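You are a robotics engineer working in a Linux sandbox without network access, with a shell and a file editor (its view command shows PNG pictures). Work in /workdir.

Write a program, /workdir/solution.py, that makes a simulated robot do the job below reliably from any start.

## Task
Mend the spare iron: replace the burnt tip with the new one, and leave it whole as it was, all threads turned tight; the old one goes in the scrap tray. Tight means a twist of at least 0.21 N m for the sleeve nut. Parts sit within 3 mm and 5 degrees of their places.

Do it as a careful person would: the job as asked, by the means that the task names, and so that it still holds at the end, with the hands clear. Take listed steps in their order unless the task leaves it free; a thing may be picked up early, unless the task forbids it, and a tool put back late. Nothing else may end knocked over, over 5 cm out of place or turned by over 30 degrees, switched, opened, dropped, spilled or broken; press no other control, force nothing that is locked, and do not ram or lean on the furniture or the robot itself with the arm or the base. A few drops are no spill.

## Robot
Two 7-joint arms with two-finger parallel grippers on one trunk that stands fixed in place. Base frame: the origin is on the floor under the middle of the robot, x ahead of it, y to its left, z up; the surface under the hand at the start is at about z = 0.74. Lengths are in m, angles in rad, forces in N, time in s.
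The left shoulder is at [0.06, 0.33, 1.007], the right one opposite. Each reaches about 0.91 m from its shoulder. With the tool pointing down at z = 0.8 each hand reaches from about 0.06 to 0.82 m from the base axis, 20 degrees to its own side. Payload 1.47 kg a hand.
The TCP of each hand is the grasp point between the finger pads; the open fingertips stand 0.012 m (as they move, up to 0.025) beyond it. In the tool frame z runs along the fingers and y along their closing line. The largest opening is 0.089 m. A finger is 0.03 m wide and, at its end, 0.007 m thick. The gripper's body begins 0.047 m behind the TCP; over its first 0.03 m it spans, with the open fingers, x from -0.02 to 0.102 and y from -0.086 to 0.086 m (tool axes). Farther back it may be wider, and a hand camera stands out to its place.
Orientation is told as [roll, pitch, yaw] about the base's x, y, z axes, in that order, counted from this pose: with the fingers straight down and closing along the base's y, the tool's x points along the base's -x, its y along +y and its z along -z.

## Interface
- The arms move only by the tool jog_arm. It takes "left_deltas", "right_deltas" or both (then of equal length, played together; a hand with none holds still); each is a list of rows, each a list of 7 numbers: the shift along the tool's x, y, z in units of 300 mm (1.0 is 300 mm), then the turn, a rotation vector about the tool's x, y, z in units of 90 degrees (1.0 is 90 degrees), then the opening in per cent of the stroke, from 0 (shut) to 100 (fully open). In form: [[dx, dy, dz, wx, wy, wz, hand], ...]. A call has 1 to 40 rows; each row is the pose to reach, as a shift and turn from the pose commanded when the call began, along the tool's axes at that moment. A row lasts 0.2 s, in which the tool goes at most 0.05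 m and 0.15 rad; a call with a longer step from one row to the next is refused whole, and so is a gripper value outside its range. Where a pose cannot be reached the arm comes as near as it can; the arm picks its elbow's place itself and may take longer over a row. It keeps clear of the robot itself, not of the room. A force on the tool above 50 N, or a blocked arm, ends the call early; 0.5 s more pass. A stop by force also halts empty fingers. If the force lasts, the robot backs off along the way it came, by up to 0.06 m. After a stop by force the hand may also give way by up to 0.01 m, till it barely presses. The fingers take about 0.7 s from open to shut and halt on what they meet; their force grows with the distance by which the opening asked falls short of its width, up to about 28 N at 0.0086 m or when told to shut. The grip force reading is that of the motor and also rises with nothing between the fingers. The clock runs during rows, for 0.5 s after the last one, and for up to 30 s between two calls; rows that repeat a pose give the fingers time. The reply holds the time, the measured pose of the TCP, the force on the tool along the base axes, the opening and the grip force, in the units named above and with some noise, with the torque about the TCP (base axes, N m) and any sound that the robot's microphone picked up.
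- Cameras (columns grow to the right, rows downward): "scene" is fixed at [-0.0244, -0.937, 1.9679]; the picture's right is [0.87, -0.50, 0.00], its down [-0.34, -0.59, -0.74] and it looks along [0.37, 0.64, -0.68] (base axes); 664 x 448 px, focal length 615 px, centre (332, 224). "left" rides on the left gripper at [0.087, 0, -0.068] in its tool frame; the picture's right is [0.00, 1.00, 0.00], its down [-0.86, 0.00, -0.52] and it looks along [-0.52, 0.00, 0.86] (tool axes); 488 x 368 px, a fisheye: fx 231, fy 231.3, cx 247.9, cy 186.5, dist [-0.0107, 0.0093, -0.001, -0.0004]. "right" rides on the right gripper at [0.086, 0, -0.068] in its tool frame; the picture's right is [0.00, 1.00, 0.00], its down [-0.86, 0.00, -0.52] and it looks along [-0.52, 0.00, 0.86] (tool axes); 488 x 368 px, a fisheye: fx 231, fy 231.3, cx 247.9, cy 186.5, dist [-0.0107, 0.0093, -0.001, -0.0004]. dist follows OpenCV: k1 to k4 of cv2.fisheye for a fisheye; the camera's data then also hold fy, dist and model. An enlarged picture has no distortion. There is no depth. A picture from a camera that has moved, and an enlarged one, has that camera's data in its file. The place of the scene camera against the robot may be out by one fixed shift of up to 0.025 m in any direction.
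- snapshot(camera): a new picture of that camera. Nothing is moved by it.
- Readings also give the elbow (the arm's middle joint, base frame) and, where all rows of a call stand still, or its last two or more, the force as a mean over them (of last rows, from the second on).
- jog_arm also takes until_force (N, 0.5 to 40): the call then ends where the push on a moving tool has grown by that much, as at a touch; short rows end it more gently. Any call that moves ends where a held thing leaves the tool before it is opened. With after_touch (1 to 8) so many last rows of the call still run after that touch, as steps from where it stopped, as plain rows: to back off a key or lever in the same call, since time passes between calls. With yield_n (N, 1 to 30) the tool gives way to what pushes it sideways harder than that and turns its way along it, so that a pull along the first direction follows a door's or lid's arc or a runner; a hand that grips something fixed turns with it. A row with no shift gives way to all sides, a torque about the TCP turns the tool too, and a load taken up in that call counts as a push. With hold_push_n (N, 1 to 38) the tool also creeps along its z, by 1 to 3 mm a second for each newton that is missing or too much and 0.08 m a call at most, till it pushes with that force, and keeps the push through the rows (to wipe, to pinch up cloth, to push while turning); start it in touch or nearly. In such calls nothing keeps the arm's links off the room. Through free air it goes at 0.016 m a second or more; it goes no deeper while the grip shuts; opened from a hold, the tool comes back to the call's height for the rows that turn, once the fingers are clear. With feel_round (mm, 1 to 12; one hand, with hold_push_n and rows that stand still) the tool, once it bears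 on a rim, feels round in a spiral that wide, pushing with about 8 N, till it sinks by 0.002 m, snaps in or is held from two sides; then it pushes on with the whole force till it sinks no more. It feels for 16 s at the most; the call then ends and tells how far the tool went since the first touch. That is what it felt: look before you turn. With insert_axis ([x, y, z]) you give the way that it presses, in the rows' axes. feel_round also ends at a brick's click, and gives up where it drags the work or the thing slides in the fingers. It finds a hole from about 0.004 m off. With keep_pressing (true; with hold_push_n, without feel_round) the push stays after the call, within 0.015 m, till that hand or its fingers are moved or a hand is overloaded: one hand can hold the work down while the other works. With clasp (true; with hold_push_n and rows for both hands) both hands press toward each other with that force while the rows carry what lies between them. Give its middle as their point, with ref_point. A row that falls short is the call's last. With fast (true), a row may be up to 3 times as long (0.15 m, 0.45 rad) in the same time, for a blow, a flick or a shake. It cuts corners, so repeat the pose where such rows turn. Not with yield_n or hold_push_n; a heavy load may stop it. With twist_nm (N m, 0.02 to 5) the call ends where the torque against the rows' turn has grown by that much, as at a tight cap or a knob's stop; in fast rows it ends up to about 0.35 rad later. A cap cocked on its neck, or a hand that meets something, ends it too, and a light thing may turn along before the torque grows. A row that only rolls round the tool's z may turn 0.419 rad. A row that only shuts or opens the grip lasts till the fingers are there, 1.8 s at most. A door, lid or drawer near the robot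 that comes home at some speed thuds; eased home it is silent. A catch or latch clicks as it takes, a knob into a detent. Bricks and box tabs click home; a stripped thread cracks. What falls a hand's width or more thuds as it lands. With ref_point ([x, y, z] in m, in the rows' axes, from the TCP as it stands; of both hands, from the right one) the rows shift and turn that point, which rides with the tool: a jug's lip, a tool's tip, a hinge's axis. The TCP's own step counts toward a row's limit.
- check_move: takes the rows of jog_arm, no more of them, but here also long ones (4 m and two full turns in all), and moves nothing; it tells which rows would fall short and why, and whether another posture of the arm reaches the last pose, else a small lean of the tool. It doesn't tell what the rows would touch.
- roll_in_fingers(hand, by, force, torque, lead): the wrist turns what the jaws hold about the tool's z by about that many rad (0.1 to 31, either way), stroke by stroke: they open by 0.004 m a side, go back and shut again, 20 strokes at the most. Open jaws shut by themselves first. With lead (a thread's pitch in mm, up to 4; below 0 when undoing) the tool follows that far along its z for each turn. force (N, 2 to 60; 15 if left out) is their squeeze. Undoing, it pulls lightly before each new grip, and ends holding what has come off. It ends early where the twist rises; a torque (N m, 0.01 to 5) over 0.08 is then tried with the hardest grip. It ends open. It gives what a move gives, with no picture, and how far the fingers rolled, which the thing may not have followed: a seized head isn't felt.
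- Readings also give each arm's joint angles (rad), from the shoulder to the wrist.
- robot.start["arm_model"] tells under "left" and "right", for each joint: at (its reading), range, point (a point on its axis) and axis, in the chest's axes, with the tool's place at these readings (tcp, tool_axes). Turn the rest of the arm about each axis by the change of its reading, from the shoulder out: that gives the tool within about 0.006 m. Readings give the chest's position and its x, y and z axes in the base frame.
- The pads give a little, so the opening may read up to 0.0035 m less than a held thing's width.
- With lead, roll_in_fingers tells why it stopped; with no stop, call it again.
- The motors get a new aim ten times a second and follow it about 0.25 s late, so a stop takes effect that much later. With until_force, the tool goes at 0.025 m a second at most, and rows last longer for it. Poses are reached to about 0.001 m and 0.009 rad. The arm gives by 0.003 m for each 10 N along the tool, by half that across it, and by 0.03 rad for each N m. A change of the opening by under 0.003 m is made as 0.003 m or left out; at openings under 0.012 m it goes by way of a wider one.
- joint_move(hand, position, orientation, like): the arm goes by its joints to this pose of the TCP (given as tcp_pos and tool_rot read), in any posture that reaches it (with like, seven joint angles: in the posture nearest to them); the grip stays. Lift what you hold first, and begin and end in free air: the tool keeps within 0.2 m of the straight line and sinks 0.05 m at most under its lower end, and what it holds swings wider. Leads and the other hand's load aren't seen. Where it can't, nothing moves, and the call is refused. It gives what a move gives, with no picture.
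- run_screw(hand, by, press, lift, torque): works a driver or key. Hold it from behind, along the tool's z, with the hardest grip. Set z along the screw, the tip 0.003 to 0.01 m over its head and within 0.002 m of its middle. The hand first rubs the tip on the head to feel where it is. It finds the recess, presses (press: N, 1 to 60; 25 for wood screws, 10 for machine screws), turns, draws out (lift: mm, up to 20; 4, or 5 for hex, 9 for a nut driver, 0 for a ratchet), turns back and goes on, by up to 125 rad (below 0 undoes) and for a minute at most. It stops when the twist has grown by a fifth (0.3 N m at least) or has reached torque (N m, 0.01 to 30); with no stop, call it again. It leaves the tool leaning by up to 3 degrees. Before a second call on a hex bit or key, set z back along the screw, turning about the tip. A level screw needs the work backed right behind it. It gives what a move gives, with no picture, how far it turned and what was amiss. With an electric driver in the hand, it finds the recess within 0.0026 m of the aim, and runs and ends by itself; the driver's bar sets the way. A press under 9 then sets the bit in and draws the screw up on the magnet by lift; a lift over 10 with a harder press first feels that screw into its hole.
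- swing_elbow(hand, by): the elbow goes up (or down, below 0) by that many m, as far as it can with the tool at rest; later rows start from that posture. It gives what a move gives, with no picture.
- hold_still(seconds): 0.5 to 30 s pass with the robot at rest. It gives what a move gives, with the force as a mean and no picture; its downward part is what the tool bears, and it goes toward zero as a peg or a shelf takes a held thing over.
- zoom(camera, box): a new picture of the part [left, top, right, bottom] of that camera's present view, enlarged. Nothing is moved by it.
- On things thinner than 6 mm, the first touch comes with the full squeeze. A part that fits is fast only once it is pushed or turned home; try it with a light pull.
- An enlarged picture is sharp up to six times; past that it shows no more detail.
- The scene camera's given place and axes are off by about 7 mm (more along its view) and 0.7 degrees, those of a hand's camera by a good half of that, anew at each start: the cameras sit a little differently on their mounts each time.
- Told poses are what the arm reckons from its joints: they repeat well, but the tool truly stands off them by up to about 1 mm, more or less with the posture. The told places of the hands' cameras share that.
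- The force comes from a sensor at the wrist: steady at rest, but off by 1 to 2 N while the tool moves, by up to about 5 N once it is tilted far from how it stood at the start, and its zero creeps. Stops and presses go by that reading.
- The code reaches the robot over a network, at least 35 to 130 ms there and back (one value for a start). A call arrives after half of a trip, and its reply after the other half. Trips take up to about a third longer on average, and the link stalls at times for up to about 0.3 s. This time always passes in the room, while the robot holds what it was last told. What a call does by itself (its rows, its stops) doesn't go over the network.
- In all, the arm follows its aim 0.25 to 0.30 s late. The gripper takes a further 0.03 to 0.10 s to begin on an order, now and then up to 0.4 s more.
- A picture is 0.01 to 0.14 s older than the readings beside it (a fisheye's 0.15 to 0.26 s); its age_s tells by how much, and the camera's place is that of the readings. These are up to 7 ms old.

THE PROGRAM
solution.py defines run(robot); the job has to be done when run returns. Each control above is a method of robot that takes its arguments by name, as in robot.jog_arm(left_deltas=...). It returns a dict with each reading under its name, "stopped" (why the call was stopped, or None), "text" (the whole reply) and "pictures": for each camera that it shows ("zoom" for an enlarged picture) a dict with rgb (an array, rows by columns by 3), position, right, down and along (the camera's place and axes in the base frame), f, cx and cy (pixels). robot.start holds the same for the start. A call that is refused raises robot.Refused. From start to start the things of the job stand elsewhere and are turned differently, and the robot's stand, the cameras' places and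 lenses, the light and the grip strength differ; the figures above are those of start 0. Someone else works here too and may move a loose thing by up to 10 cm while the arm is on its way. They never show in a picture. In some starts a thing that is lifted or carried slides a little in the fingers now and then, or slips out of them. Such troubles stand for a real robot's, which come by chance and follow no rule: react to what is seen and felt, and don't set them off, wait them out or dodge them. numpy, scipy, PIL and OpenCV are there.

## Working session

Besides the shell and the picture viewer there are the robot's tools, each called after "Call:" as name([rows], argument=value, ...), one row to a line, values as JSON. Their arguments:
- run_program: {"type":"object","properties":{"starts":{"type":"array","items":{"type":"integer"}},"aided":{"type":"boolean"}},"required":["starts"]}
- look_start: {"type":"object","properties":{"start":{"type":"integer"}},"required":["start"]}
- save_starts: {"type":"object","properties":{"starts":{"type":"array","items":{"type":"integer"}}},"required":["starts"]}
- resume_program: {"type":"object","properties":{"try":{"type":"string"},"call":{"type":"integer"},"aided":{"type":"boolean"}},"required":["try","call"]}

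Start 0 reads:
clock: 0.0
left_tcp_pos: [0.4086, 0.2167, 1.0493]
left_tool_rot: [0.002, -0.002, -0.002]
left_contact_force: [0.0, 0.0, 0.0]
left_torque: [0.0, 0.0, 0.0]
left_gripper_width: 0.0887
left_grasp_force: 0.1
left_joint angles: [1.45, -0.665, -0.843, 2.154, -0.483, 1.478, -2.368]
left_elbow: [0.0808, 0.4869, 1.2589]
right_tcp_pos: [0.4485, -0.1133, 1.0534]
right_tool_rot: [0.0, 0.0, 0.0]
right_contact_force: [0.0, 0.0, 0.0]
right_torque: [0.0, 0.0, 0.0]
right_gripper_width: 0.0887
right_grasp_force: 0.0
right_joint angles: [0.604, -0.119, -0.091, 1.922, -0.01, 1.339, -2.625]
right_elbow: [0.077, -0.3241, 1.3041]
chest position: [0.0001, -0.0, 1.007]
chest axes: [[1.0, 0.0, 0.0], [0.0, 1.0, 0.0], [0.0, 0.0, 1.0]]
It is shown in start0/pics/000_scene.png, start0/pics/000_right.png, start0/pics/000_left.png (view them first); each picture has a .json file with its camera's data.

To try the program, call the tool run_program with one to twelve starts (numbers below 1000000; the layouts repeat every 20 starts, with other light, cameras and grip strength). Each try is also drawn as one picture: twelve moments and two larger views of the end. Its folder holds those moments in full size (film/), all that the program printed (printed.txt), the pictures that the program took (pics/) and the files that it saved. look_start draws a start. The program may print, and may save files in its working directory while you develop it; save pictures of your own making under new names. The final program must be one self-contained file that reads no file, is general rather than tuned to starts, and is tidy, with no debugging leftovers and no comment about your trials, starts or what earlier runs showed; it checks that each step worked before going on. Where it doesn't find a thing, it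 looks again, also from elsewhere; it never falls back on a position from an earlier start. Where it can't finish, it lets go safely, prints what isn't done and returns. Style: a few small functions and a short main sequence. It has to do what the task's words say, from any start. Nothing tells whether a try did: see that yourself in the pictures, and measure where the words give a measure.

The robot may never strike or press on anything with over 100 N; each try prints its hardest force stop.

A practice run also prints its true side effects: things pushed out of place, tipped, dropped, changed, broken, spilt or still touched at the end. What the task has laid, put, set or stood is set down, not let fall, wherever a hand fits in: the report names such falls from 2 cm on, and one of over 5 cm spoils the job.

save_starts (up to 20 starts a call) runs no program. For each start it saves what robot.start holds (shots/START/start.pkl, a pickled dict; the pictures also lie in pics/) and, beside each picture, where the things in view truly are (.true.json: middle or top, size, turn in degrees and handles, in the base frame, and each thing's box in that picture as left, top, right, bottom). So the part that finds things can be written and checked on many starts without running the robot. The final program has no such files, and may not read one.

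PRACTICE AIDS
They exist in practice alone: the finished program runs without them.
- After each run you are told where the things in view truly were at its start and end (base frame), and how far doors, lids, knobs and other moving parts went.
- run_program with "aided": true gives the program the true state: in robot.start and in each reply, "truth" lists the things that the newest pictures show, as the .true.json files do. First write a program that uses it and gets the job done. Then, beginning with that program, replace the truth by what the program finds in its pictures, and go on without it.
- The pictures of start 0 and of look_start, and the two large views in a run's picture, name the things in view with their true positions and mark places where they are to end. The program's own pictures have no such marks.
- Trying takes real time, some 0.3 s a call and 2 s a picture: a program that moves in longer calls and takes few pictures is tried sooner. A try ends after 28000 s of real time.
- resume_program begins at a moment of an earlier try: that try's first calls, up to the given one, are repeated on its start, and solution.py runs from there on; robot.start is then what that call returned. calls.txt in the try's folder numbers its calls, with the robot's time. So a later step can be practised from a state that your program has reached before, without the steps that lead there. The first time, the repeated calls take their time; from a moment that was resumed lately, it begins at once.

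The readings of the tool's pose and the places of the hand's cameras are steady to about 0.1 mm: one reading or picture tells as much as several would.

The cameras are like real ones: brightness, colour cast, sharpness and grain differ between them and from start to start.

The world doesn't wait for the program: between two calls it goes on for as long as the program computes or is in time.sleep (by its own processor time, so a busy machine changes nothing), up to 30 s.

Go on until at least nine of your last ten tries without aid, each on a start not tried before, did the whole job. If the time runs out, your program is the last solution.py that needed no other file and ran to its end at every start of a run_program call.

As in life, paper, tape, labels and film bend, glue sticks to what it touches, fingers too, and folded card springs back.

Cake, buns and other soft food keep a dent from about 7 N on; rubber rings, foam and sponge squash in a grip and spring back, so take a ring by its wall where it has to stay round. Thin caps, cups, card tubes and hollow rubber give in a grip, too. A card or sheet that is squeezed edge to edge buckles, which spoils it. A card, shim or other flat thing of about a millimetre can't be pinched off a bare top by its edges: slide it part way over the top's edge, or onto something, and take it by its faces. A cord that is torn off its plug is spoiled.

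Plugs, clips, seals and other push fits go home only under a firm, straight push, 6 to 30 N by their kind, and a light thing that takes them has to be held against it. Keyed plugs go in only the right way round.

```bash
cd /workdir; ls -laR . | head -50; cat start0/pics/*.json; nproc; free -g; python3 -c "import cv2, numpy, scipy; print(cv2.__version__, numpy.__version__, scipy.__version__)"
```

```text
.:
total 16
drwxr-xr-x  4 agent agent 4096 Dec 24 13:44 .
drwxr-xr-x 22 root  root  4096 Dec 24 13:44 ..
drwxr-xr-x  2 agent agent 4096 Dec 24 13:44 pics
drwxr-xr-x  3 agent agent 4096 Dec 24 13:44 start0

./pics:
total 8
drwxr-xr-x 2 agent agent 4096 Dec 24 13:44 .
drwxr-xr-x 4 agent agent 4096 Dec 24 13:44 ..

./start0:
total 12
drwxr-xr-x 3 agent agent 4096 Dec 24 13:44 .
drwxr-xr-x 4 agent agent 4096 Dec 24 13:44 ..
drwxr-xr-x 2 agent agent 4096 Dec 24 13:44 pics

./start0/pics:
total 980
drwxr-xr-x 2 agent agent   4096 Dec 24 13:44 .
drwxr-xr-x 3 agent agent   4096 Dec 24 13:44 ..
-rw-r--r-- 1 agent agent    271 Jan  1  1970 000_left.json
-rw-r--r-- 1 agent agent 254781 Jan  1  1970 000_left.png
-rw-r--r-- 1 agent agent    273 Jan  1  1970 000_right.json
-rw-r--r-- 1 agent agent 233263 Jan  1  1970 000_right.png
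-rw-r--r-- 1 agent agent    199 Jan  1  1970 000_scene.json
-rw-r--r-- 1 agent agent 489830 Jan  1  1970 000_scene.png
{"position": [0.3211, 0.2172, 1.1171], "right": [0.0037, 1.0, 0.0006], "down": [0.8548, -0.0034, 0.519], "along": [0.519, -0.0014, -0.8548], "f": 231.0, "cx": 247.9, "cy": 186.5, "fy": 231.3, "dist": [-0.0107, 0.0093, -0.001, -0.0004], "model": "fisheye", "age_s": 0.155}{"position": [0.3625, -0.1125, 1.1214], "right": [0.0008, 1.0, -0.002], "down": [0.8557, 0.0004, 0.5174], "along": [0.5174, -0.0021, -0.8557], "f": 231.0, "cx": 247.9, "cy": 186.5, "fy": 231.3, "dist": [-0.0107, 0.0093, -0.001, -0.0004], "model": "fisheye", "age_s": 0.198}{"position": [-0.0244, -0.937, 1.9679], "right": [0.8651, -0.5015, 0.0], "down": [-0.3393, -0.5853, -0.7364], "along": [0.3693, 0.6371, -0.6765], "f": 615.4, "cx": 332.0, "cy": 224.0, "age_s": 0.099}2
               total        used        free      shared  buff/cache   available
Mem:               3           0           3           0           0           3
Swap:              0           0           0
4.12.0 2.3.5 1.16.1
```

View /workdir/start0/pics/000_scene.png

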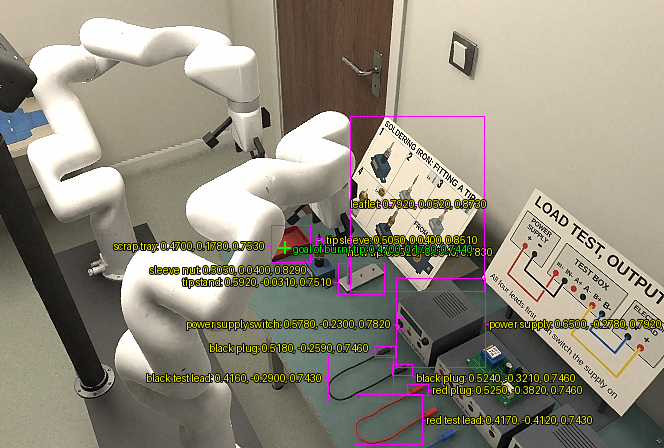

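View /workdir/start0/pics/000_right.png

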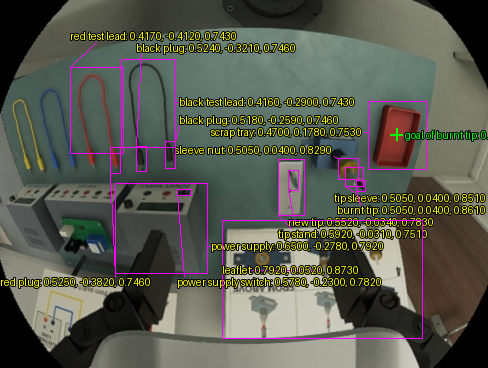

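View /workdir/start0/pics/000_left.png

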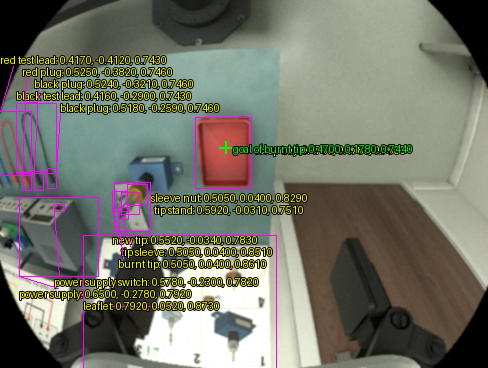

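Call:
save_starts(starts=[0,1,2,3,4,5,6,7,8,9,10,11,12,13,14,15,16,17,18,19])

```text
shots/0: start.pkl, pics/000_scene.true.json, pics/000_right.true.json, pics/000_left.true.json
shots/1: start.pkl, pics/000_scene.true.json, pics/000_right.true.json, pics/000_left.true.json
shots/2: start.pkl, pics/000_scene.true.json, pics/000_right.true.json, pics/000_left.true.json
shots/3: start.pkl, pics/000_scene.true.json, pics/000_right.true.json, pics/000_left.true.json
shots/4: start.pkl, pics/000_scene.true.json, pics/000_right.true.json, pics/000_left.true.json
shots/5: start.pkl, pics/000_scene.true.json, pics/000_right.true.json, pics/000_left.true.json
shots/6: start.pkl, pics/000_scene.true.json, pics/000_right.true.json, pics/000_left.true.json
shots/7: start.pkl, pics/000_scene.true.json, pics/000_right.true.json, pics/000_left.true.json
shots/8: start.pkl, pics/000_scene.true.json, pics/000_right.true.json, pics/000_left.true.json
shots/9: start.pkl, pics/000_scene.true.json, pics/000_right.true.json, pics/000_left.true.json
shots/10: start.pkl, pics/000_scene.true.json, pics/000_right.true.json, pics/000_left.true.json
shots/11: start.pkl, pics/000_scene.true.json, pics/000_right.true.json, pics/000_left.true.json
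shots/12: start.pkl, pics/000_scene.true.json, pics/000_right.true.json, pics/000_left.true.json
shots/13: start.pkl, pics/000_scene.true.json, pics/000_right.true.json, pics/000_left.true.json
shots/14: start.pkl, pics/000_scene.true.json, pics/000_right.true.json, pics/000_left.true.json
shots/15: start.pkl, pics/000_scene.true.json, pics/000_right.true.json, pics/000_left.true.json
shots/16: start.pkl, pics/000_scene.true.json, pics/000_right.true.json, pics/000_left.true.json
shots/17: start.pkl, pics/000_scene.true.json, pics/000_right.true.json, pics/000_left.true.json
shots/18: start.pkl, pics/000_scene.true.json, pics/000_right.true.json, pics/000_left.true.json
shots/19: start.pkl, pics/000_scene.true.json, pics/000_right.true.json, pics/000_left.true.json
```

```bash
cd /workdir; ls -R shots | head -30; cat shots/0/pics/*.true.json | head -c 9000
```

```text
shots:
0
1
10
11
12
13
14
15
16
17
18
19
2
3
4
5
6
7
8
9

shots/0:
pics
start.pkl

shots/0/pics:
000_left.json
000_left.png
000_left.true.json
{"time_s": 0.0, "things": [{"name": "new tip", "centre": [0.552, -0.034, 0.783], "size": [0.011, 0.011, 0.062], "yaw": -87.0, "tilt": 0, "foot_top_z": [0.752, 0.814], "box": [112, 191, 127, 211]}, {"name": "tip sleeve", "centre": [0.505, 0.04, 0.851], "size": [0.019, 0.019, 0.041], "yaw": -90.0, "tilt": 0, "foot_top_z": [0.83, 0.871], "box": [121, 192, 139, 214]}, {"name": "sleeve nut", "centre": [0.505, 0.04, 0.829], "size": [0.03, 0.03, 0.015], "yaw": -90.0, "tilt": 0, "foot_top_z": [0.821, 0.836], "box": [127, 184, 147, 205]}, {"name": "burnt tip", "centre": [0.505, 0.04, 0.861], "size": [0.011, 0.011, 0.062], "yaw": -90.0, "tilt": 0, "foot_top_z": [0.83, 0.892], "box": [118, 207, 128, 219]}, {"name": "scrap tray", "top": [0.47, 0.178, 0.744], "size": [0.078, 0.114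], "yaw": -90.0}, {"name": "scrap tray", "centre": [0.47, 0.178, 0.753], "size": [0.084, 0.12, 0.026], "yaw": -90.0, "tilt": 0, "foot_top_z": [0.74, 0.766], "box": [195, 117, 251, 188]}, {"name": "power supply switch", "centre": [0.578, -0.23, 0.782], "handles": [[0.575, -0.229, 0.782]], "moves": "turns", "axis": [0.0, 0.0, 1.0], "pivot": [0.58, -0.23, 0.782], "now": -12.0, "shut_open": [-12.0, 12.0], "box": [54, 204, 64, 211]}, {"name": "black plug", "centre": [0.518, -0.259, 0.746], "size": [0.013, 0.013, 0.054], "yaw": -90.0, "tilt": 90, "foot_top_z": [0.74, 0.753], "box": [47, 168, 56, 188]}, {"name": "tip stand", "centre": [0.592, -0.031, 0.751], "size": [0.12, 0.046, 0.023], "yaw": 3.0, "tilt": 0, "foot_top_z": [0.74, 0.763], "box": [114, 182, 150, 231]}, {"name": "black test lead", "centre": [0.416, -0.29, 0.743], "corners": [[0.358, -0.271, 0.742], [0.355, -0.313, 0.742], [0.499, -0.321, 0.746], [0.493, -0.259, 0.746]], "top_z": 0.746, "box": [16, 103, 56, 173]}, {"name": "power supply", "centre": [0.65, -0.278, 0.792], "size": [0.136, 0.16, 0.104], "yaw": -90.0, "tilt": 0, "foot_top_z": [0.74, 0.844], "box": [19, 197, 98, 276]}, {"name": "black plug", "centre": [0.524, -0.321, 0.746], "size": [0.013, 0.013, 0.054], "yaw": -90.0, "tilt": 90, "foot_top_z": [0.74, 0.753], "box": [34, 171, 43, 190]}, {"name": "red plug", "centre": [0.525, -0.382, 0.746], "size": [0.013, 0.013, 0.054], "yaw": -90.0, "tilt": 90, "foot_top_z": [0.74, 0.753], "box": [22, 172, 31, 190]}, {"name": "red test lead", "centre": [0.417, -0.412, 0.743], "corners": [[0.359, -0.386, 0.742], [0.361, -0.434, 0.742], [0.492, -0.444, 0.746], [0.5, -0.382, 0.746]], "top_z": 0.746, "box": [-4, 111, 31, 175]}, {"name": "leaflet", "centre": [0.792, 0.052, 0.873], "size": [0.42, 0.193, 0.265], "yaw": -89.0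, "tilt": 0, "foot_top_z": [0.74, 1.005], "box": [83, 235, 276, 369]}]}{"time_s": 0.0, "things": [{"name": "new tip", "centre": [0.552, -0.034, 0.783], "size": [0.011, 0.011, 0.062], "yaw": -87.0, "tilt": 0, "foot_top_z": [0.752, 0.814], "box": [288, 170, 298, 190]}, {"name": "tip sleeve", "centre": [0.505, 0.04, 0.851], "size": [0.019, 0.019, 0.041], "yaw": -90.0, "tilt": 0, "foot_top_z": [0.83, 0.871], "box": [345, 167, 363, 186]}, {"name": "sleeve nut", "centre": [0.505, 0.04, 0.829], "size": [0.03, 0.03, 0.015], "yaw": -90.0, "tilt": 0, "foot_top_z": [0.821, 0.836], "box": [338, 158, 358, 179]}, {"name": "burnt tip", "centre": [0.505, 0.04, 0.861], "size": [0.011, 0.011, 0.062], "yaw": -90.0, "tilt": 0, "foot_top_z": [0.83, 0.892], "box": [356, 180, 365, 191]}, {"name": "scrap tray", "top": [0.47, 0.178, 0.744], "size": [0.078, 0.114], "yaw": -90.0}, {"name": "scrap tray", "centre": [0.47, 0.178, 0.753], "size": [0.084, 0.12, 0.026], "yaw": -90.0, "tilt": 0, "foot_top_z": [0.74, 0.766], "box": [368, 101, 426, 169]}, {"name": "power supply switch", "centre": [0.578, -0.23, 0.782], "handles": [[0.575, -0.229, 0.782]], "moves": "turns", "axis": [0.0, 0.0, 1.0], "pivot": [0.58, -0.23, 0.782], "now": -12.0, "shut_open": [-12.0, 12.0], "box": [177, 189, 191, 195]}, {"name": "black plug", "centre": [0.518, -0.259, 0.746], "size": [0.013, 0.013, 0.054], "yaw": -90.0, "tilt": 90, "foot_top_z": [0.74, 0.753], "box": [165, 141, 175, 168]}, {"name": "tip stand", "centre": [0.592, -0.031, 0.751], "size": [0.12, 0.046, 0.023], "yaw": 3.0, "tilt": 0, "foot_top_z": [0.74, 0.763], "box": [278, 159, 304, 215]}, {"name": "black test lead", "centre": [0.416, -0.29, 0.743], "corners": [[0.358, -0.271, 0.742], [0.355, -0.313, 0.742], [0.499, -0.321, 0.746], [0.493, -0.259, 0.746]], "top_z":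 0.746, "box": [121, 59, 175, 147]}, {"name": "power supply", "centre": [0.65, -0.278, 0.792], "size": [0.136, 0.16, 0.104], "yaw": -90.0, "tilt": 0, "foot_top_z": [0.74, 0.844], "box": [115, 183, 207, 273]}, {"name": "black plug", "centre": [0.524, -0.321, 0.746], "size": [0.013, 0.013, 0.054], "yaw": -90.0, "tilt": 90, "foot_top_z": [0.74, 0.753], "box": [136, 146, 146, 171]}, {"name": "red plug", "centre": [0.525, -0.382, 0.746], "size": [0.013, 0.013, 0.054], "yaw": -90.0, "tilt": 90, "foot_top_z": [0.74, 0.753], "box": [110, 147, 120, 173]}, {"name": "red test lead", "centre": [0.417, -0.412, 0.743], "corners": [[0.359, -0.386, 0.742], [0.361, -0.434, 0.742], [0.492, -0.444, 0.746], [0.5, -0.382, 0.746]], "top_z": 0.746, "box": [70, 67, 123, 153]}, {"name": "leaflet", "centre": [0.792, 0.052, 0.873], "size": [0.42, 0.193, 0.265], "yaw": -89.0, "tilt": 0, "foot_top_z": [0.74, 1.005], "box": [222, 220, 422, 338]}]}{"time_s": 0.0, "things": [{"name": "new tip", "centre": [0.552, -0.034, 0.783], "size": [0.011, 0.011, 0.062], "yaw": -87.0, "tilt": 0, "foot_top_z": [0.752, 0.814], "box": [347, 266, 351, 284]}, {"name": "tip sleeve", "centre": [0.505, 0.04, 0.851], "size": [0.019, 0.019, 0.041], "yaw": -90.0, "tilt": 0, "foot_top_z": [0.83, 0.871], "box": [316, 238, 322, 251]}, {"name": "sleeve nut", "centre": [0.505, 0.04, 0.829], "size": [0.03, 0.03, 0.015], "yaw": -90.0, "tilt": 0, "foot_top_z": [0.821, 0.836], "box": [313, 245, 325, 257]}, {"name": "burnt tip", "centre": [0.505, 0.04, 0.861], "size": [0.011, 0.011, 0.062], "yaw": -90.0, "tilt": 0, "foot_top_z": [0.83, 0.892]}, {"name": "scrap tray", "top": [0.47, 0.178, 0.744], "size": [0.078, 0.114], "yaw": -90.0}, {"name": "scrap tray", "centre": [0.47, 0.178, 0.753], "size": [0.084, 0.12, 0.026], "yaw": -90.0, "tilt":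 0, "foot_top_z": [0.74, 0.766], "box": [271, 225, 310, 262]}, {"name": "power supply switch", "centre": [0.578, -0.23, 0.782], "handles": [[0.575, -0.229, 0.782]], "moves": "turns", "axis": [0.0, 0.0, 1.0], "pivot": [0.58, -0.23, 0.782], "now": -12.0, "shut_open": [-12.0, 12.0], "box": [397, 318, 403, 328]}, {"name": "black plug", "centre": [0.518, -0.259, 0.746], "size": [0.013, 0.013, 0.054], "yaw": -90.0, "tilt": 90, "foot_top_z": [0.74, 0.753], "box": [375, 346, 395, 357]}, {"name": "tip stand", "centre": [0.592, -0.031, 0.751], "size": [0.12, 0.046, 0.023], "yaw": 3.0, "tilt": 0, "foot_top_z": [0.74, 0.763], "box": [338, 263, 384, 294]}, {"name": "black test lead", "centre": [0.416, -0.29, 0.743], "corners": [[0.358, -0.271, 0.742], [0.355, -0.313, 0.742], [0.499, -0.321, 0.746], [0.493, -0.259, 0.746]], "top_z": 0.746, "box": [328, 355, 393, 401]}, {"name": "power supply", "centre": [0.65, -0.278, 0.792], "size": [0.136, 0.16, 0.104], "yaw": -90.0, "tilt": 0, "foot_top_z": [0.74, 0.844], "box": [396, 278, 485, 367]}, {"name": "black plug", "centre": [0.524, -0.321, 0.746], "size": [0.013, 0.013, 0.054], "yaw": -90.0, "tilt": 90, "foot_top_z": [0.74, 0.753], "box": [392, 364, 412, 375]}, {"name": "red plug", "centre": [0.525, -0.382, 0.746], "size": [0.013, 0.013, 0.054], "yaw": -90.0, "tilt": 90, "foot_top_z": [0.74, 0.753], "box": [407, 384, 428, 395]}, {"name": "red test lead", "centre": [0.417, -0.412, 0.743], "corners": [[0.359, -0.386, 0.742], [0.361, -0.434, 0.742], [0.492, -0.444, 0.746], [0.5, -0.382, 0.746]], "top_z": 0.746, "box": [355, 394, 422, 444]}, {"name": "leaflet", "centre": [0.792, 0.052, 0.873], "size": [0.42, 0.193, 0.265], "yaw": -89.0, "tilt": 0, "foot_top_z": [0.74, 1.005], "box": [350, 116, 484, 291]}]}
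```

```bash
cd /workdir; cat > tru.py <<'E'
import json,glob,pickle
for s in range(20):
    T={}
    for c in ['scene','left','right']:
        for t in json.load(open(f'shots/{s}/pics/000_{c}.true.json'))['things']:
            if 'centre' in t: T.setdefault(t['name'],t)
    st=pickle.load(open(f'shots/{s}/start.pkl','rb'))
    print(s, 'L',st['left_tcp_pos'],st['left_tool_rot'],'R',st['right_tcp_pos'],st['right_tool_rot'],st['chest position'])
    for n in ['burnt tip','tip sleeve','sleeve nut','new tip','tip stand','scrap tray','leaflet','power supply']:
        if n in T: t=T[n]; print('    ',n,t['centre'],t['size'],t['yaw'],t['foot_top_z'])
    print('    ',[n for n in T])
print(st.keys()); print(st['text']); print(st['arm_model'])
E
python3 tru.py
python3 -c "
from PIL import Image
im=Image.new('RGB',(488*4,368*5))
for s in range(20):
    im.paste(Image.open(f'shots/{s}/pics/000_right.png'),(488*(s%4),368*(s//4)))
im.save('m_right.png')
im=Image.new('RGB',(488*4,368*5))
for s in range(20):
    im.paste(Image.open(f'shots/{s}/pics/000_left.png'),(488*(s%4),368*(s//4)))
im.save('m_left.png')
"
```

```text
0 L [0.4086, 0.2167, 1.0493] [0.002, -0.002, -0.002] R [0.4485, -0.1133, 1.0534] [0.0, 0.0, 0.0] [0.0001, -0.0, 1.007]
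     burnt tip [0.505, 0.04, 0.861] [0.011, 0.011, 0.062] -90.0 [0.83, 0.892]
     tip sleeve [0.505, 0.04, 0.851] [0.019, 0.019, 0.041] -90.0 [0.83, 0.871]
     sleeve nut [0.505, 0.04, 0.829] [0.03, 0.03, 0.015] -90.0 [0.821, 0.836]
     new tip [0.552, -0.034, 0.783] [0.011, 0.011, 0.062] -87.0 [0.752, 0.814]
     tip stand [0.592, -0.031, 0.751] [0.12, 0.046, 0.023] 3.0 [0.74, 0.763]
     scrap tray [0.47, 0.178, 0.753] [0.084, 0.12, 0.026] -90.0 [0.74, 0.766]
     leaflet [0.792, 0.052, 0.873] [0.42, 0.193, 0.265] -89.0 [0.74, 1.005]
     power supply [0.65, -0.278, 0.792] [0.136, 0.16, 0.104] -90.0 [0.74, 0.844]
     ['new tip', 'tip sleeve', 'sleeve nut', 'burnt tip', 'scrap tray', 'power supply switch', 'black plug', 'tip stand', 'black test lead', 'power supply', 'red plug', 'red test lead', 'leaflet']
1 L [0.3544, 0.1662, 1.1057] [0.0, 0.0, 0.002] R [0.4268, -0.1787, 1.0725] [0.0, -0.002, 0.002] [0.0002, -0.0001, 1.007]
     burnt tip [0.455, 0.04, 0.861] [0.011, 0.011, 0.062] -90.0 [0.83, 0.892]
     tip sleeve [0.455, 0.04, 0.851] [0.019, 0.019, 0.041] -90.0 [0.83, 0.871]
     sleeve nut [0.455, 0.04, 0.829] [0.03, 0.03, 0.015] -90.0 [0.821, 0.836]
     new tip [0.466, -0.124, 0.783] [0.011, 0.011, 0.062] -57.0 [0.752, 0.814]
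     tip stand [0.499, -0.102, 0.751] [0.12, 0.046, 0.023] 33.0 [0.74, 0.763]
     scrap tray [0.42, 0.178, 0.753] [0.084, 0.12, 0.026] -90.0 [0.74, 0.766]
     leaflet [0.696, 0.025, 0.873] [0.42, 0.193, 0.265] -90.0 [0.74, 1.005]
     power supply [0.6, -0.278, 0.792] [0.136, 0.16, 0.104] -90.0 [0.74, 0.844]
     ['new tip', 'tip sleeve', 'sleeve nut', 'burnt tip', 'power supply switch', 'black plug', 'tip stand', 'power supply', 'black test lead', 'scrap tray', 'red plug', 'red test lead', 'leaflet']
2 L [0.3786, 0.0999, 1.1295] [0.0, 0.0, 0.0] R [0.3784, -0.2657, 1.125] [0.004, -0.002, 0.002] [-0.0001, -0.0001, 1.007]
     burnt tip [0.405, -0.01, 0.861] [0.011, 0.011, 0.062] -90.0 [0.83, 0.892]
     tip sleeve [0.405, -0.01, 0.851] [0.019, 0.019, 0.041] -90.0 [0.83, 0.871]
     sleeve nut [0.405, -0.01, 0.829] [0.03, 0.03, 0.015] -90.0 [0.821, 0.836]
     new tip [0.378, -0.156, 0.783] [0.011, 0.011, 0.062] -108.0 [0.752, 0.814]
     tip stand [0.416, -0.169, 0.751] [0.12, 0.046, 0.023] -18.0 [0.74, 0.763]
     scrap tray [0.296, -0.035, 0.753] [0.084, 0.12, 0.026] 169.0 [0.74, 0.766]
     leaflet [0.658, -0.031, 0.873] [0.42, 0.193, 0.265] -89.0 [0.74, 1.005]
     power supply [0.55, -0.328, 0.792] [0.136, 0.16, 0.104] -90.0 [0.74, 0.844]
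     ['new tip', 'tip sleeve', 'sleeve nut', 'burnt tip', 'power supply switch', 'power supply', 'black plug', 'tip stand', 'black test lead', 'scrap tray', 'red plug', 'leaflet', 'red test lead']
3 L [0.3745, 0.1111, 1.1364] [0.002, 0.0, -0.002] R [0.4046, -0.2242, 1.0524] [-0.002, 0.0, -0.002] [-0.0, 0.0, 1.0069]
     burnt tip [0.455, -0.06, 0.861] [0.011, 0.011, 0.062] -90.0 [0.83, 0.892]
     tip sleeve [0.455, -0.06, 0.851] [0.019, 0.019, 0.041] -90.0 [0.83, 0.871]
     sleeve nut [0.455, -0.06, 0.829] [0.03, 0.03, 0.015] -90.0 [0.821, 0.836]
     new tip [0.488, -0.146, 0.783] [0.011, 0.011, 0.062] -88.0 [0.752, 0.814]
     tip stand [0.528, -0.145, 0.751] [0.12, 0.046, 0.023] 2.0 [0.74, 0.763]
     scrap tray [0.42, 0.078, 0.753] [0.084, 0.12, 0.026] -90.0 [0.74, 0.766]
     leaflet [0.714, -0.084, 0.873] [0.42, 0.193, 0.265] -90.0 [0.74, 1.005]
     power supply [0.6, -0.378, 0.792] [0.136, 0.16, 0.104] -90.0 [0.74, 0.844]
     ['new tip', 'tip sleeve', 'sleeve nut', 'burnt tip', 'power supply switch', 'tip stand', 'black plug', 'black test lead', 'power supply', 'scrap tray', 'leaflet', 'red plug', 'red test lead']
4 L [0.4087, 0.2167, 1.0822] [-0.002, 0.0, -0.002] R [0.384, -0.078, 1.0844] [0.0, 0.0, 0.0] [0.0, -0.0, 1.0069]
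     burnt tip [0.455, 0.09, 0.861] [0.011, 0.011, 0.062] -90.0 [0.83, 0.892]
     tip sleeve [0.455, 0.09, 0.851] [0.019, 0.019, 0.041] -90.0 [0.83, 0.871]
     sleeve nut [0.455, 0.09, 0.829] [0.03, 0.03, 0.015] -90.0 [0.821, 0.836]
     new tip [0.3, 0.02, 0.783] [0.011, 0.011, 0.062] -75.0 [0.752, 0.814]
     tip stand [0.339, 0.031, 0.751] [0.12, 0.046, 0.023] 15.0 [0.74, 0.763]
     scrap tray [0.545, 0.049, 0.753] [0.084, 0.12, 0.026] -108.0 [0.74, 0.766]
     leaflet [0.745, 0.073, 0.873] [0.42, 0.193, 0.265] -87.0 [0.74, 1.005]
     power supply [0.6, -0.228, 0.792] [0.136, 0.16, 0.104] -90.0 [0.74, 0.844]
     ['new tip', 'tip sleeve', 'sleeve nut', 'burnt tip', 'power supply switch', 'tip stand', 'black plug', 'black test lead', 'scrap tray', 'power supply', 'red plug', 'leaflet', 'red test lead']
5 L [0.3387, 0.1953, 1.1206] [0.0, 0.003, -0.003] R [0.4259, -0.1817, 1.0529] [0.0, -0.002, 0.0] [-0.0001, -0.0001, 1.007]
     burnt tip [0.455, 0.04, 0.861] [0.011, 0.011, 0.062] -90.0 [0.83, 0.892]
     tip sleeve [0.455, 0.04, 0.851] [0.019, 0.019, 0.041] -90.0 [0.83, 0.871]
     sleeve nut [0.455, 0.04, 0.829] [0.03, 0.03, 0.015] -90.0 [0.821, 0.836]
     new tip [0.503, -0.061, 0.783] [0.011, 0.011, 0.062] -63.0 [0.752, 0.814]
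     tip stand [0.538, -0.043, 0.751] [0.12, 0.046, 0.023] 27.0 [0.74, 0.763]
     scrap tray [0.359, 0.029, 0.753] [0.084, 0.12, 0.026] -173.0 [0.74, 0.766]
     power supply [0.6, -0.278, 0.792] [0.136, 0.16, 0.104] -90.0 [0.74, 0.844]
     ['new tip', 'tip sleeve', 'sleeve nut', 'burnt tip', 'power supply switch', 'black plug', 'power supply', 'black test lead', 'tip stand', 'red plug', 'scrap tray', 'red test lead', 'test box']
6 L [0.4572, 0.0678, 1.133] [0.002, 0.0, 0.0] R [0.3455, -0.1853, 1.1281] [0.0, 0.0, -0.002] [-0.0, -0.0002, 1.0069]
     burnt tip [0.405, -0.06, 0.861] [0.011, 0.011, 0.062] -90.0 [0.83, 0.892]
     tip sleeve [0.405, -0.06, 0.851] [0.019, 0.019, 0.041] -90.0 [0.83, 0.871]
     sleeve nut [0.405, -0.06, 0.829] [0.03, 0.03, 0.015] -90.0 [0.821, 0.836]
     new tip [0.409, -0.232, 0.783] [0.011, 0.011, 0.062] -67.0 [0.752, 0.814]
     tip stand [0.445, -0.216, 0.751] [0.12, 0.046, 0.023] 23.0 [0.74, 0.763]
     scrap tray [0.37, 0.078, 0.753] [0.084, 0.12, 0.026] -90.0 [0.74, 0.766]
     leaflet [0.689, -0.054, 0.873] [0.42, 0.193, 0.265] -86.0 [0.74, 1.005]
     power supply [0.55, -0.378, 0.792] [0.136, 0.16, 0.104] -90.0 [0.74, 0.844]
     ['new tip', 'tip sleeve', 'sleeve nut', 'burnt tip', 'scrap tray', 'tip stand', 'light switch rocker', 'power supply switch', 'leaflet', 'black plug', 'black test lead', 'power supply']
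7 L [0.3738, 0.1166, 1.1502] [0.0, 0.0, 0.002] R [0.34, -0.1942, 1.1431] [-0.002, 0.0, 0.002] [0.0001, -0.0, 1.007]
     burnt tip [0.455, -0.06, 0.861] [0.011, 0.011, 0.062] -90.0 [0.83, 0.892]
     tip sleeve [0.455, -0.06, 0.851] [0.019, 0.019, 0.041] -90.0 [0.83, 0.871]
     sleeve nut [0.455, -0.06, 0.829] [0.03, 0.03, 0.015] -90.0 [0.821, 0.836]
     new tip [0.322, -0.149, 0.783] [0.011, 0.011, 0.062] -53.0 [0.752, 0.814]
     tip stand [0.354, -0.125, 0.751] [0.12, 0.046, 0.023] 37.0 [0.74, 0.763]
     scrap tray [0.42, 0.078, 0.753] [0.084, 0.12, 0.026] -90.0 [0.74, 0.766]
     ['new tip', 'tip sleeve', 'sleeve nut', 'burnt tip', 'tip stand', 'scrap tray', 'power supply switch', 'black test lead', 'black plug']
8 L [0.3695, 0.13, 1.147] [-0.001, 0.0, 0.002] R [0.3346, -0.2044, 1.116] [0.0, 0.0, 0.0] [0.0, -0.0001, 1.007]
     burnt tip [0.455, -0.06, 0.861] [0.011, 0.011, 0.062] -90.0 [0.83, 0.892]
     tip sleeve [0.455, -0.06, 0.851] [0.019, 0.019, 0.041] -90.0 [0.83, 0.871]
     sleeve nut [0.455, -0.06, 0.829] [0.03, 0.03, 0.015] -90.0 [0.821, 0.836]
     new tip [0.398, -0.126, 0.783] [0.011, 0.011, 0.062] -108.0 [0.752, 0.814]
     tip stand [0.436, -0.139, 0.751] [0.12, 0.046, 0.023] -18.0 [0.74, 0.763]
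     scrap tray [0.42, 0.078, 0.753] [0.084, 0.12, 0.026] -90.0 [0.74, 0.766]
     ['new tip', 'tip sleeve', 'sleeve nut', 'burnt tip', 'tip stand', 'power supply switch', 'scrap tray', 'black test lead', 'black plug']
9 L [0.3895, 0.2498, 1.0973] [0.0, 0.0, 0.001] R [0.3807, -0.092, 1.0961] [-0.002, 0.0, 0.0] [0.0, -0.0001, 1.0071]
     burnt tip [0.405, 0.04, 0.861] [0.011, 0.011, 0.062] -90.0 [0.83, 0.892]
     tip sleeve [0.405, 0.04, 0.851] [0.019, 0.019, 0.041] -90.0 [0.83, 0.871]
     sleeve nut [0.405, 0.04, 0.829] [0.03, 0.03, 0.015] -90.0 [0.821, 0.836]
     new tip [0.301, -0.115, 0.783] [0.011, 0.011, 0.062] -122.0 [0.752, 0.814]
     tip stand [0.335, -0.136, 0.751] [0.12, 0.046, 0.023] -32.0 [0.74, 0.763]
     scrap tray [0.37, 0.178, 0.753] [0.084, 0.12, 0.026] -90.0 [0.74, 0.766]
     leaflet [0.595, 0.033, 0.873] [0.42, 0.193, 0.265] -90.0 [0.74, 1.005]
     power supply [0.55, -0.278, 0.792] [0.136, 0.16, 0.104] -90.0 [0.74, 0.844]
     ['new tip', 'tip sleeve', 'sleeve nut', 'burnt tip', 'tip stand', 'power supply switch', 'scrap tray', 'leaflet', 'black plug', 'power supply', 'black test lead']
10 L [0.3749, 0.1133, 1.1516] [0.0, 0.0, 0.002] R [0.4204, -0.1952, 1.046] [0.0, -0.002, 0.0] [-0.0, -0.0001, 1.007]
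     burnt tip [0.505, -0.01, 0.861] [0.011, 0.011, 0.062] -90.0 [0.83, 0.892]
     tip sleeve [0.505, -0.01, 0.851] [0.019, 0.019, 0.041] -90.0 [0.83, 0.871]
     sleeve nut [0.505, -0.01, 0.829] [0.03, 0.03, 0.015] -90.0 [0.821, 0.836]
     new tip [0.415, -0.126, 0.783] [0.011, 0.011, 0.062] -112.0 [0.752, 0.814]
     tip stand [0.452, -0.141, 0.751] [0.12, 0.046, 0.023] -22.0 [0.74, 0.763]
     scrap tray [0.47, 0.128, 0.753] [0.084, 0.12, 0.026] -90.0 [0.74, 0.766]
     leaflet [0.736, -0.007, 0.873] [0.42, 0.193, 0.265] -94.0 [0.74, 1.005]
     power supply [0.65, -0.328, 0.792] [0.136, 0.16, 0.104] -90.0 [0.74, 0.844]
     ['new tip', 'tip sleeve', 'sleeve nut', 'burnt tip', 'tip stand', 'power supply switch', 'black plug', 'black test lead', 'power supply', 'red plug', 'red test lead', 'scrap tray', 'leaflet']
11 L [0.382, 0.0864, 1.1059] [0.0, 0.0, 0.002] R [0.3716, -0.2756, 1.0928] [0.0, -0.001, 0.002] [-0.0, -0.0001, 1.007]
     burnt tip [0.505, -0.06, 0.861] [0.011, 0.011, 0.062] -90.0 [0.83, 0.892]
     tip sleeve [0.505, -0.06, 0.851] [0.019, 0.019, 0.041] -90.0 [0.83, 0.871]
     sleeve nut [0.505, -0.06, 0.829] [0.03, 0.03, 0.015] -90.0 [0.821, 0.836]
     new tip [0.549, -0.198, 0.783] [0.011, 0.011, 0.062] -60.0 [0.752, 0.814]
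     tip stand [0.583, -0.178, 0.751] [0.12, 0.046, 0.023] 30.0 [0.74, 0.763]
     scrap tray [0.424, -0.075, 0.753] [0.084, 0.12, 0.026] -167.0 [0.74, 0.766]
     power supply [0.65, -0.378, 0.792] [0.136, 0.16, 0.104] -90.0 [0.74, 0.844]
     ['new tip', 'tip sleeve', 'sleeve nut', 'burnt tip', 'black test lead', 'power supply switch', 'black plug', 'scrap tray', 'tip stand', 'red test lead', 'power supply', 'red plug']
12 L [0.3205, 0.6343, 1.0568] [0.0, -0.002, 0.002] R [0.37, -0.1288, 1.0894] [0.0, 0.0, 0.0] [0.0001, 0.0001, 1.0071]
     burnt tip [0.405, 0.09, 0.861] [0.011, 0.011, 0.062] -90.0 [0.83, 0.892]
     tip sleeve [0.405, 0.09, 0.851] [0.019, 0.019, 0.041] -90.0 [0.83, 0.871]
     sleeve nut [0.405, 0.09, 0.829] [0.03, 0.03, 0.015] -90.0 [0.821, 0.836]
     new tip [0.339, -0.081, 0.783] [0.011, 0.011, 0.062] -77.0 [0.752, 0.814]
     tip stand [0.378, -0.073, 0.751] [0.12, 0.046, 0.023] 13.0 [0.74, 0.763]
     scrap tray [0.321, 0.066, 0.753] [0.084, 0.12, 0.026] 26.0 [0.74, 0.766]
     power supply [0.55, -0.228, 0.792] [0.136, 0.16, 0.104] -90.0 [0.74, 0.844]
     ['new tip', 'tip sleeve', 'sleeve nut', 'burnt tip', 'power supply switch', 'tip stand', 'black plug', 'power supply', 'black test lead', 'scrap tray', 'red plug', 'red test lead']
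13 L [0.3638, 0.1458, 1.1454] [0.0, 0.0, 0.002] R [0.3572, -0.1601, 1.1503] [0.0, 0.0, 0.002] [-0.0002, 0.0, 1.007]
     burnt tip [0.405, -0.01, 0.861] [0.011, 0.011, 0.062] -90.0 [0.83, 0.892]
     tip sleeve [0.405, -0.01, 0.851] [0.019, 0.019, 0.041] -90.0 [0.83, 0.871]
     sleeve nut [0.405, -0.01, 0.829] [0.03, 0.03, 0.015] -90.0 [0.821, 0.836]
     new tip [0.344, -0.165, 0.783] [0.011, 0.011, 0.062] -102.0 [0.752, 0.814]
     tip stand [0.384, -0.173, 0.751] [0.12, 0.046, 0.023] -12.0 [0.74, 0.763]
     scrap tray [0.37, 0.128, 0.753] [0.084, 0.12, 0.026] -90.0 [0.74, 0.766]
     leaflet [0.596, -0.019, 0.873] [0.42, 0.193, 0.265] -95.0 [0.74, 1.005]
     power supply [0.55, -0.328, 0.792] [0.136, 0.16, 0.104] -90.0 [0.74, 0.844]
     ['new tip', 'tip sleeve', 'sleeve nut', 'burnt tip', 'scrap tray', 'tip stand', 'power supply switch', 'leaflet', 'black plug', 'power supply', 'black test lead']
14 L [0.3586, 0.1586, 1.1463] [0.0, -0.002, 0.0] R [0.444, -0.1286, 1.0612] [-0.004, 0.001, 0.0] [0.0, 0.0002, 1.0069]
     burnt tip [0.405, 0.04, 0.861] [0.011, 0.011, 0.062] -90.0 [0.83, 0.892]
     tip sleeve [0.405, 0.04, 0.851] [0.019, 0.019, 0.041] -90.0 [0.83, 0.871]
     sleeve nut [0.405, 0.04, 0.829] [0.03, 0.03, 0.015] -90.0 [0.821, 0.836]
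     new tip [0.443, -0.109, 0.783] [0.011, 0.011, 0.062] -63.0 [0.752, 0.814]
     tip stand [0.478, -0.091, 0.751] [0.12, 0.046, 0.023] 27.0 [0.74, 0.763]
     scrap tray [0.37, 0.178, 0.753] [0.084, 0.12, 0.026] -90.0 [0.74, 0.766]
     leaflet [0.689, 0.043, 0.873] [0.42, 0.193, 0.265] -89.0 [0.74, 1.005]
     power supply [0.55, -0.278, 0.792] [0.136, 0.16, 0.104] -90.0 [0.74, 0.844]
     ['new tip', 'tip sleeve', 'sleeve nut', 'burnt tip', 'power supply switch', 'tip stand', 'power supply', 'black plug', 'leaflet', 'black test lead', 'scrap tray', 'red plug', 'red test lead']
15 L [0.3333, 0.2057, 1.148] [0.002, -0.002, 0.002] R [0.4264, -0.1808, 1.0776] [0.0, 0.0, -0.002] [0.0001, -0.0001, 1.007]
     burnt tip [0.506, 0.067, 0.861] [0.011, 0.011, 0.062] -45.0 [0.83, 0.892]
     tip sleeve [0.506, 0.067, 0.851] [0.019, 0.019, 0.041] -45.0 [0.83, 0.871]
     sleeve nut [0.506, 0.067, 0.829] [0.03, 0.03, 0.015] -45.0 [0.821, 0.836]
     new tip [0.548, -0.153, 0.783] [0.011, 0.011, 0.062] -12.0 [0.752, 0.814]
     tip stand [0.556, -0.114, 0.751] [0.12, 0.046, 0.023] 78.0 [0.74, 0.763]
     scrap tray [0.383, 0.14, 0.753] [0.084, 0.12, 0.026] -45.0 [0.74, 0.766]
     leaflet [0.648, 0.198, 0.873] [0.42, 0.193, 0.265] -52.0 [0.74, 1.005]
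     ['new tip', 'tip sleeve', 'sleeve nut', 'burnt tip', 'tip stand', 'scrap tray', 'black test lead', 'black plug', 'leaflet']
16 L [0.3135, 0.2346, 1.1541] [0.0, 0.0, 0.0] R [0.389, -0.0403, 1.048] [0.0, 0.0, 0.003] [-0.0, 0.0001, 1.0072]
     burnt tip [0.405, 0.09, 0.861] [0.011, 0.011, 0.062] -90.0 [0.83, 0.892]
     tip sleeve [0.405, 0.09, 0.851] [0.019, 0.019, 0.041] -90.0 [0.83, 0.871]
     sleeve nut [0.405, 0.09, 0.829] [0.03, 0.03, 0.015] -90.0 [0.821, 0.836]
     new tip [0.427, -0.059, 0.783] [0.011, 0.011, 0.062] -116.0 [0.752, 0.814]
     tip stand [0.463, -0.076, 0.751] [0.12, 0.046, 0.023] -26.0 [0.74, 0.763]
     scrap tray [0.37, 0.228, 0.753] [0.084, 0.12, 0.026] -90.0 [0.74, 0.766]
     leaflet [0.7, 0.103, 0.873] [0.42, 0.193, 0.265] -88.0 [0.74, 1.005]
     power supply [0.55, -0.228, 0.792] [0.136, 0.16, 0.104] -90.0 [0.74, 0.844]
     ['new tip', 'tip sleeve', 'sleeve nut', 'burnt tip', 'tip stand', 'power supply switch', 'black plug', 'power supply', 'black test lead', 'leaflet', 'scrap tray', 'red plug', 'red test lead']
17 L [0.3607, 0.1514, 1.1398] [0.002, 0.0, 0.002] R [0.3809, -0.091, 1.1438] [0.0, -0.002, 0.0] [-0.0001, 0.0001, 1.007]
     burnt tip [0.405, 0.04, 0.861] [0.011, 0.011, 0.062] -90.0 [0.83, 0.892]
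     tip sleeve [0.405, 0.04, 0.851] [0.019, 0.019, 0.041] -90.0 [0.83, 0.871]
     sleeve nut [0.405, 0.04, 0.829] [0.03, 0.03, 0.015] -90.0 [0.821, 0.836]
     new tip [0.274, -0.118, 0.783] [0.011, 0.011, 0.062] -63.0 [0.752, 0.814]
     tip stand [0.309, -0.1, 0.751] [0.12, 0.046, 0.023] 27.0 [0.74, 0.763]
     scrap tray [0.37, 0.178, 0.753] [0.084, 0.12, 0.026] -90.0 [0.74, 0.766]
     leaflet [0.574, 0.04, 0.873] [0.42, 0.193, 0.265] -85.0 [0.74, 1.005]
     power supply [0.55, -0.278, 0.792] [0.136, 0.16, 0.104] -90.0 [0.74, 0.844]
     ['new tip', 'tip sleeve', 'sleeve nut', 'burnt tip', 'leaflet', 'scrap tray', 'power supply switch', 'tip stand', 'black plug', 'power supply']
18 L [0.4079, 0.2186, 1.0663] [0.0, 0.0, 0.002] R [0.3643, -0.1442, 1.1517] [0.0, 0.0, 0.002] [0.0002, 0.0, 1.007]
     burnt tip [0.405, -0.01, 0.861] [0.011, 0.011, 0.062] -90.0 [0.83, 0.892]
     tip sleeve [0.405, -0.01, 0.851] [0.019, 0.019, 0.041] -90.0 [0.83, 0.871]
     sleeve nut [0.405, -0.01, 0.829] [0.03, 0.03, 0.015] -90.0 [0.821, 0.836]
     new tip [0.319, -0.109, 0.783] [0.011, 0.011, 0.062] -90.0 [0.752, 0.814]
     tip stand [0.359, -0.109, 0.751] [0.12, 0.046, 0.023] 0.0 [0.74, 0.763]
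     scrap tray [0.37, 0.128, 0.753] [0.084, 0.12, 0.026] -90.0 [0.74, 0.766]
     leaflet [0.632, -0.003, 0.873] [0.42, 0.193, 0.265] -86.0 [0.74, 1.005]
     power supply [0.55, -0.328, 0.792] [0.136, 0.16, 0.104] -90.0 [0.74, 0.844]
     ['new tip', 'tip sleeve', 'sleeve nut', 'burnt tip', 'scrap tray', 'leaflet', 'tip stand', 'power supply switch', 'black plug', 'power supply']
19 L [0.372, 0.2747, 1.0755] [0.002, 0.0, 0.0] R [0.3871, -0.0611, 1.1274] [0.002, -0.002, -0.002] [-0.0002, 0.0001, 1.0068]
     burnt tip [0.455, 0.09, 0.861] [0.011, 0.011, 0.062] -90.0 [0.83, 0.892]
     tip sleeve [0.455, 0.09, 0.851] [0.019, 0.019, 0.041] -90.0 [0.83, 0.871]
     sleeve nut [0.455, 0.09, 0.829] [0.03, 0.03, 0.015] -90.0 [0.821, 0.836]
     new tip [0.311, -0.055, 0.783] [0.011, 0.011, 0.062] -61.0 [0.752, 0.814]
     tip stand [0.346, -0.036, 0.751] [0.12, 0.046, 0.023] 29.0 [0.74, 0.763]
     scrap tray [0.42, 0.228, 0.753] [0.084, 0.12, 0.026] -90.0 [0.74, 0.766]
     power supply [0.6, -0.228, 0.792] [0.136, 0.16, 0.104] -90.0 [0.74, 0.844]
     ['new tip', 'tip sleeve', 'sleeve nut', 'burnt tip', 'scrap tray', 'tip stand', 'power supply switch', 'black plug', 'black test lead', 'power supply']
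dict_keys(['stopped', 'text', 'clock', 'left_tcp_pos', 'left_tool_rot', 'left_contact_force', 'left_torque', 'left_gripper_width', 'left_grasp_force', 'left_joint angles', 'left_elbow', 'right_tcp_pos', 'right_tool_rot', 'right_contact_force', 'right_torque', 'right_gripper_width', 'right_grasp_force', 'right_joint angles', 'right_elbow', 'chest position', 'chest axes', 'pictures', 'arm_model'])
clock: 0.0
left_tcp_pos: [0.372, 0.2747, 1.0755]
left_tool_rot: [0.002, 0.0, 0.0]
left_contact_force: [0.0, 0.0, 0.0]
left_torque: [0.0, 0.0, 0.0]
left_gripper_width: 0.0888
left_grasp_force: 0.0
left_joint angles: [0.668, -0.595, -0.356, 2.227, -0.199, 1.484, -2.752]
left_elbow: [-0.026, 0.4207, 1.277]
right_tcp_pos: [0.3871, -0.0611, 1.1274]
right_tool_rot: [0.002, -0.002, -0.002]
right_contact_force: [0.0, 0.0, 0.0]
right_torque: [0.0, 0.0, 0.0]
right_gripper_width: 0.0888
right_grasp_force: 0.1
right_joint angles: [0.632, -0.168, 0.051, 1.761, 0.009, 1.546, -2.459]
right_elbow: [0.0609, -0.326, 1.3049]
chest position: [-0.0002, 0.0001, 1.0068]
chest axes: [[1.0, 0.0, 0.0], [0.0, 1.0, 0.0], [0.0, 0.0, 1.0]]
{'left': {'at': [0.66846, -0.59586, -0.35517, 2.22791, -0.19827, 1.48301, -2.75308], 'range': [[-3.05433, 3.05433], [-2.02458, 2.05949], [-3.05433, 3.05433], [-0.05236, 3.15905], [-3.05433, 3.05433], [-1.65806, 3.10669], [-3.05433, 3.05433]], 'point': [[0.06, 0.33, 0.0], [0.06, 0.33, 0.0], [-0.069, 0.4319, 0.2425], [-0.0258, 0.421, 0.2701], [0.302, 0.3033, 0.3154], [0.302, 0.3033, 0.3154], [0.3722, 0.2746, 0.2183]], 'axis': [[0.0, 0.0, -1.0], [0.6198, 0.7847, 0.0], [0.4404, -0.3479, -0.8277], [0.3553, 0.9142, -0.1952], [-0.9218, 0.3772, 0.0889], [0.3788, 0.9255, 0.001], [0.0007, -0.0013, 1.0]], 'slides': [False, False, False, False, False, False, False], 'tcp': [0.3721, 0.2748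, 0.0685], 'tool_axes': [[-1.0, 0.0001, 0.0007], [0.0001, 1.0, 0.0013], [-0.0007, 0.0013, -1.0]]}, 'right': {'at': [0.63181, -0.16738, 0.04992, 1.76174, 0.00855, 1.54549, -2.45969], 'range': [[-3.05433, 3.05433], [-2.02458, 2.05949], [-3.05433, 3.05433], [-0.05236, 3.15905], [-3.05433, 3.05433], [-1.65806, 3.10669], [-3.05433, 3.05433]], 'point': [[0.06, -0.33, 0.0], [0.06, -0.33, 0.0], [0.0206, -0.3588, 0.2889], [0.0608, -0.3262, 0.2976], [0.3278, -0.109, 0.367], [0.3278, -0.109, 0.367], [0.387, -0.061, 0.2701]], 'axis': [[0.0, 0.0, 1.0], [-0.5906, 0.8069, 0.0], [-0.1344, -0.0984, 0.986], [-0.6297, 0.7768, -0.0083], [0.7768, 0.6293, -0.0238], [-0.6295, 0.777, 0.0002], [0.001, 0.0011, -1.0]], 'slides': [False, False, False, False, False, False, False], 'tcp': [0.3871, -0.0609, 0.1203], 'tool_axes': [[-1.0, 0.001, -0.001], [0.001, 1.0, 0.0011], [0.001, 0.0011, -1.0]]}}
```

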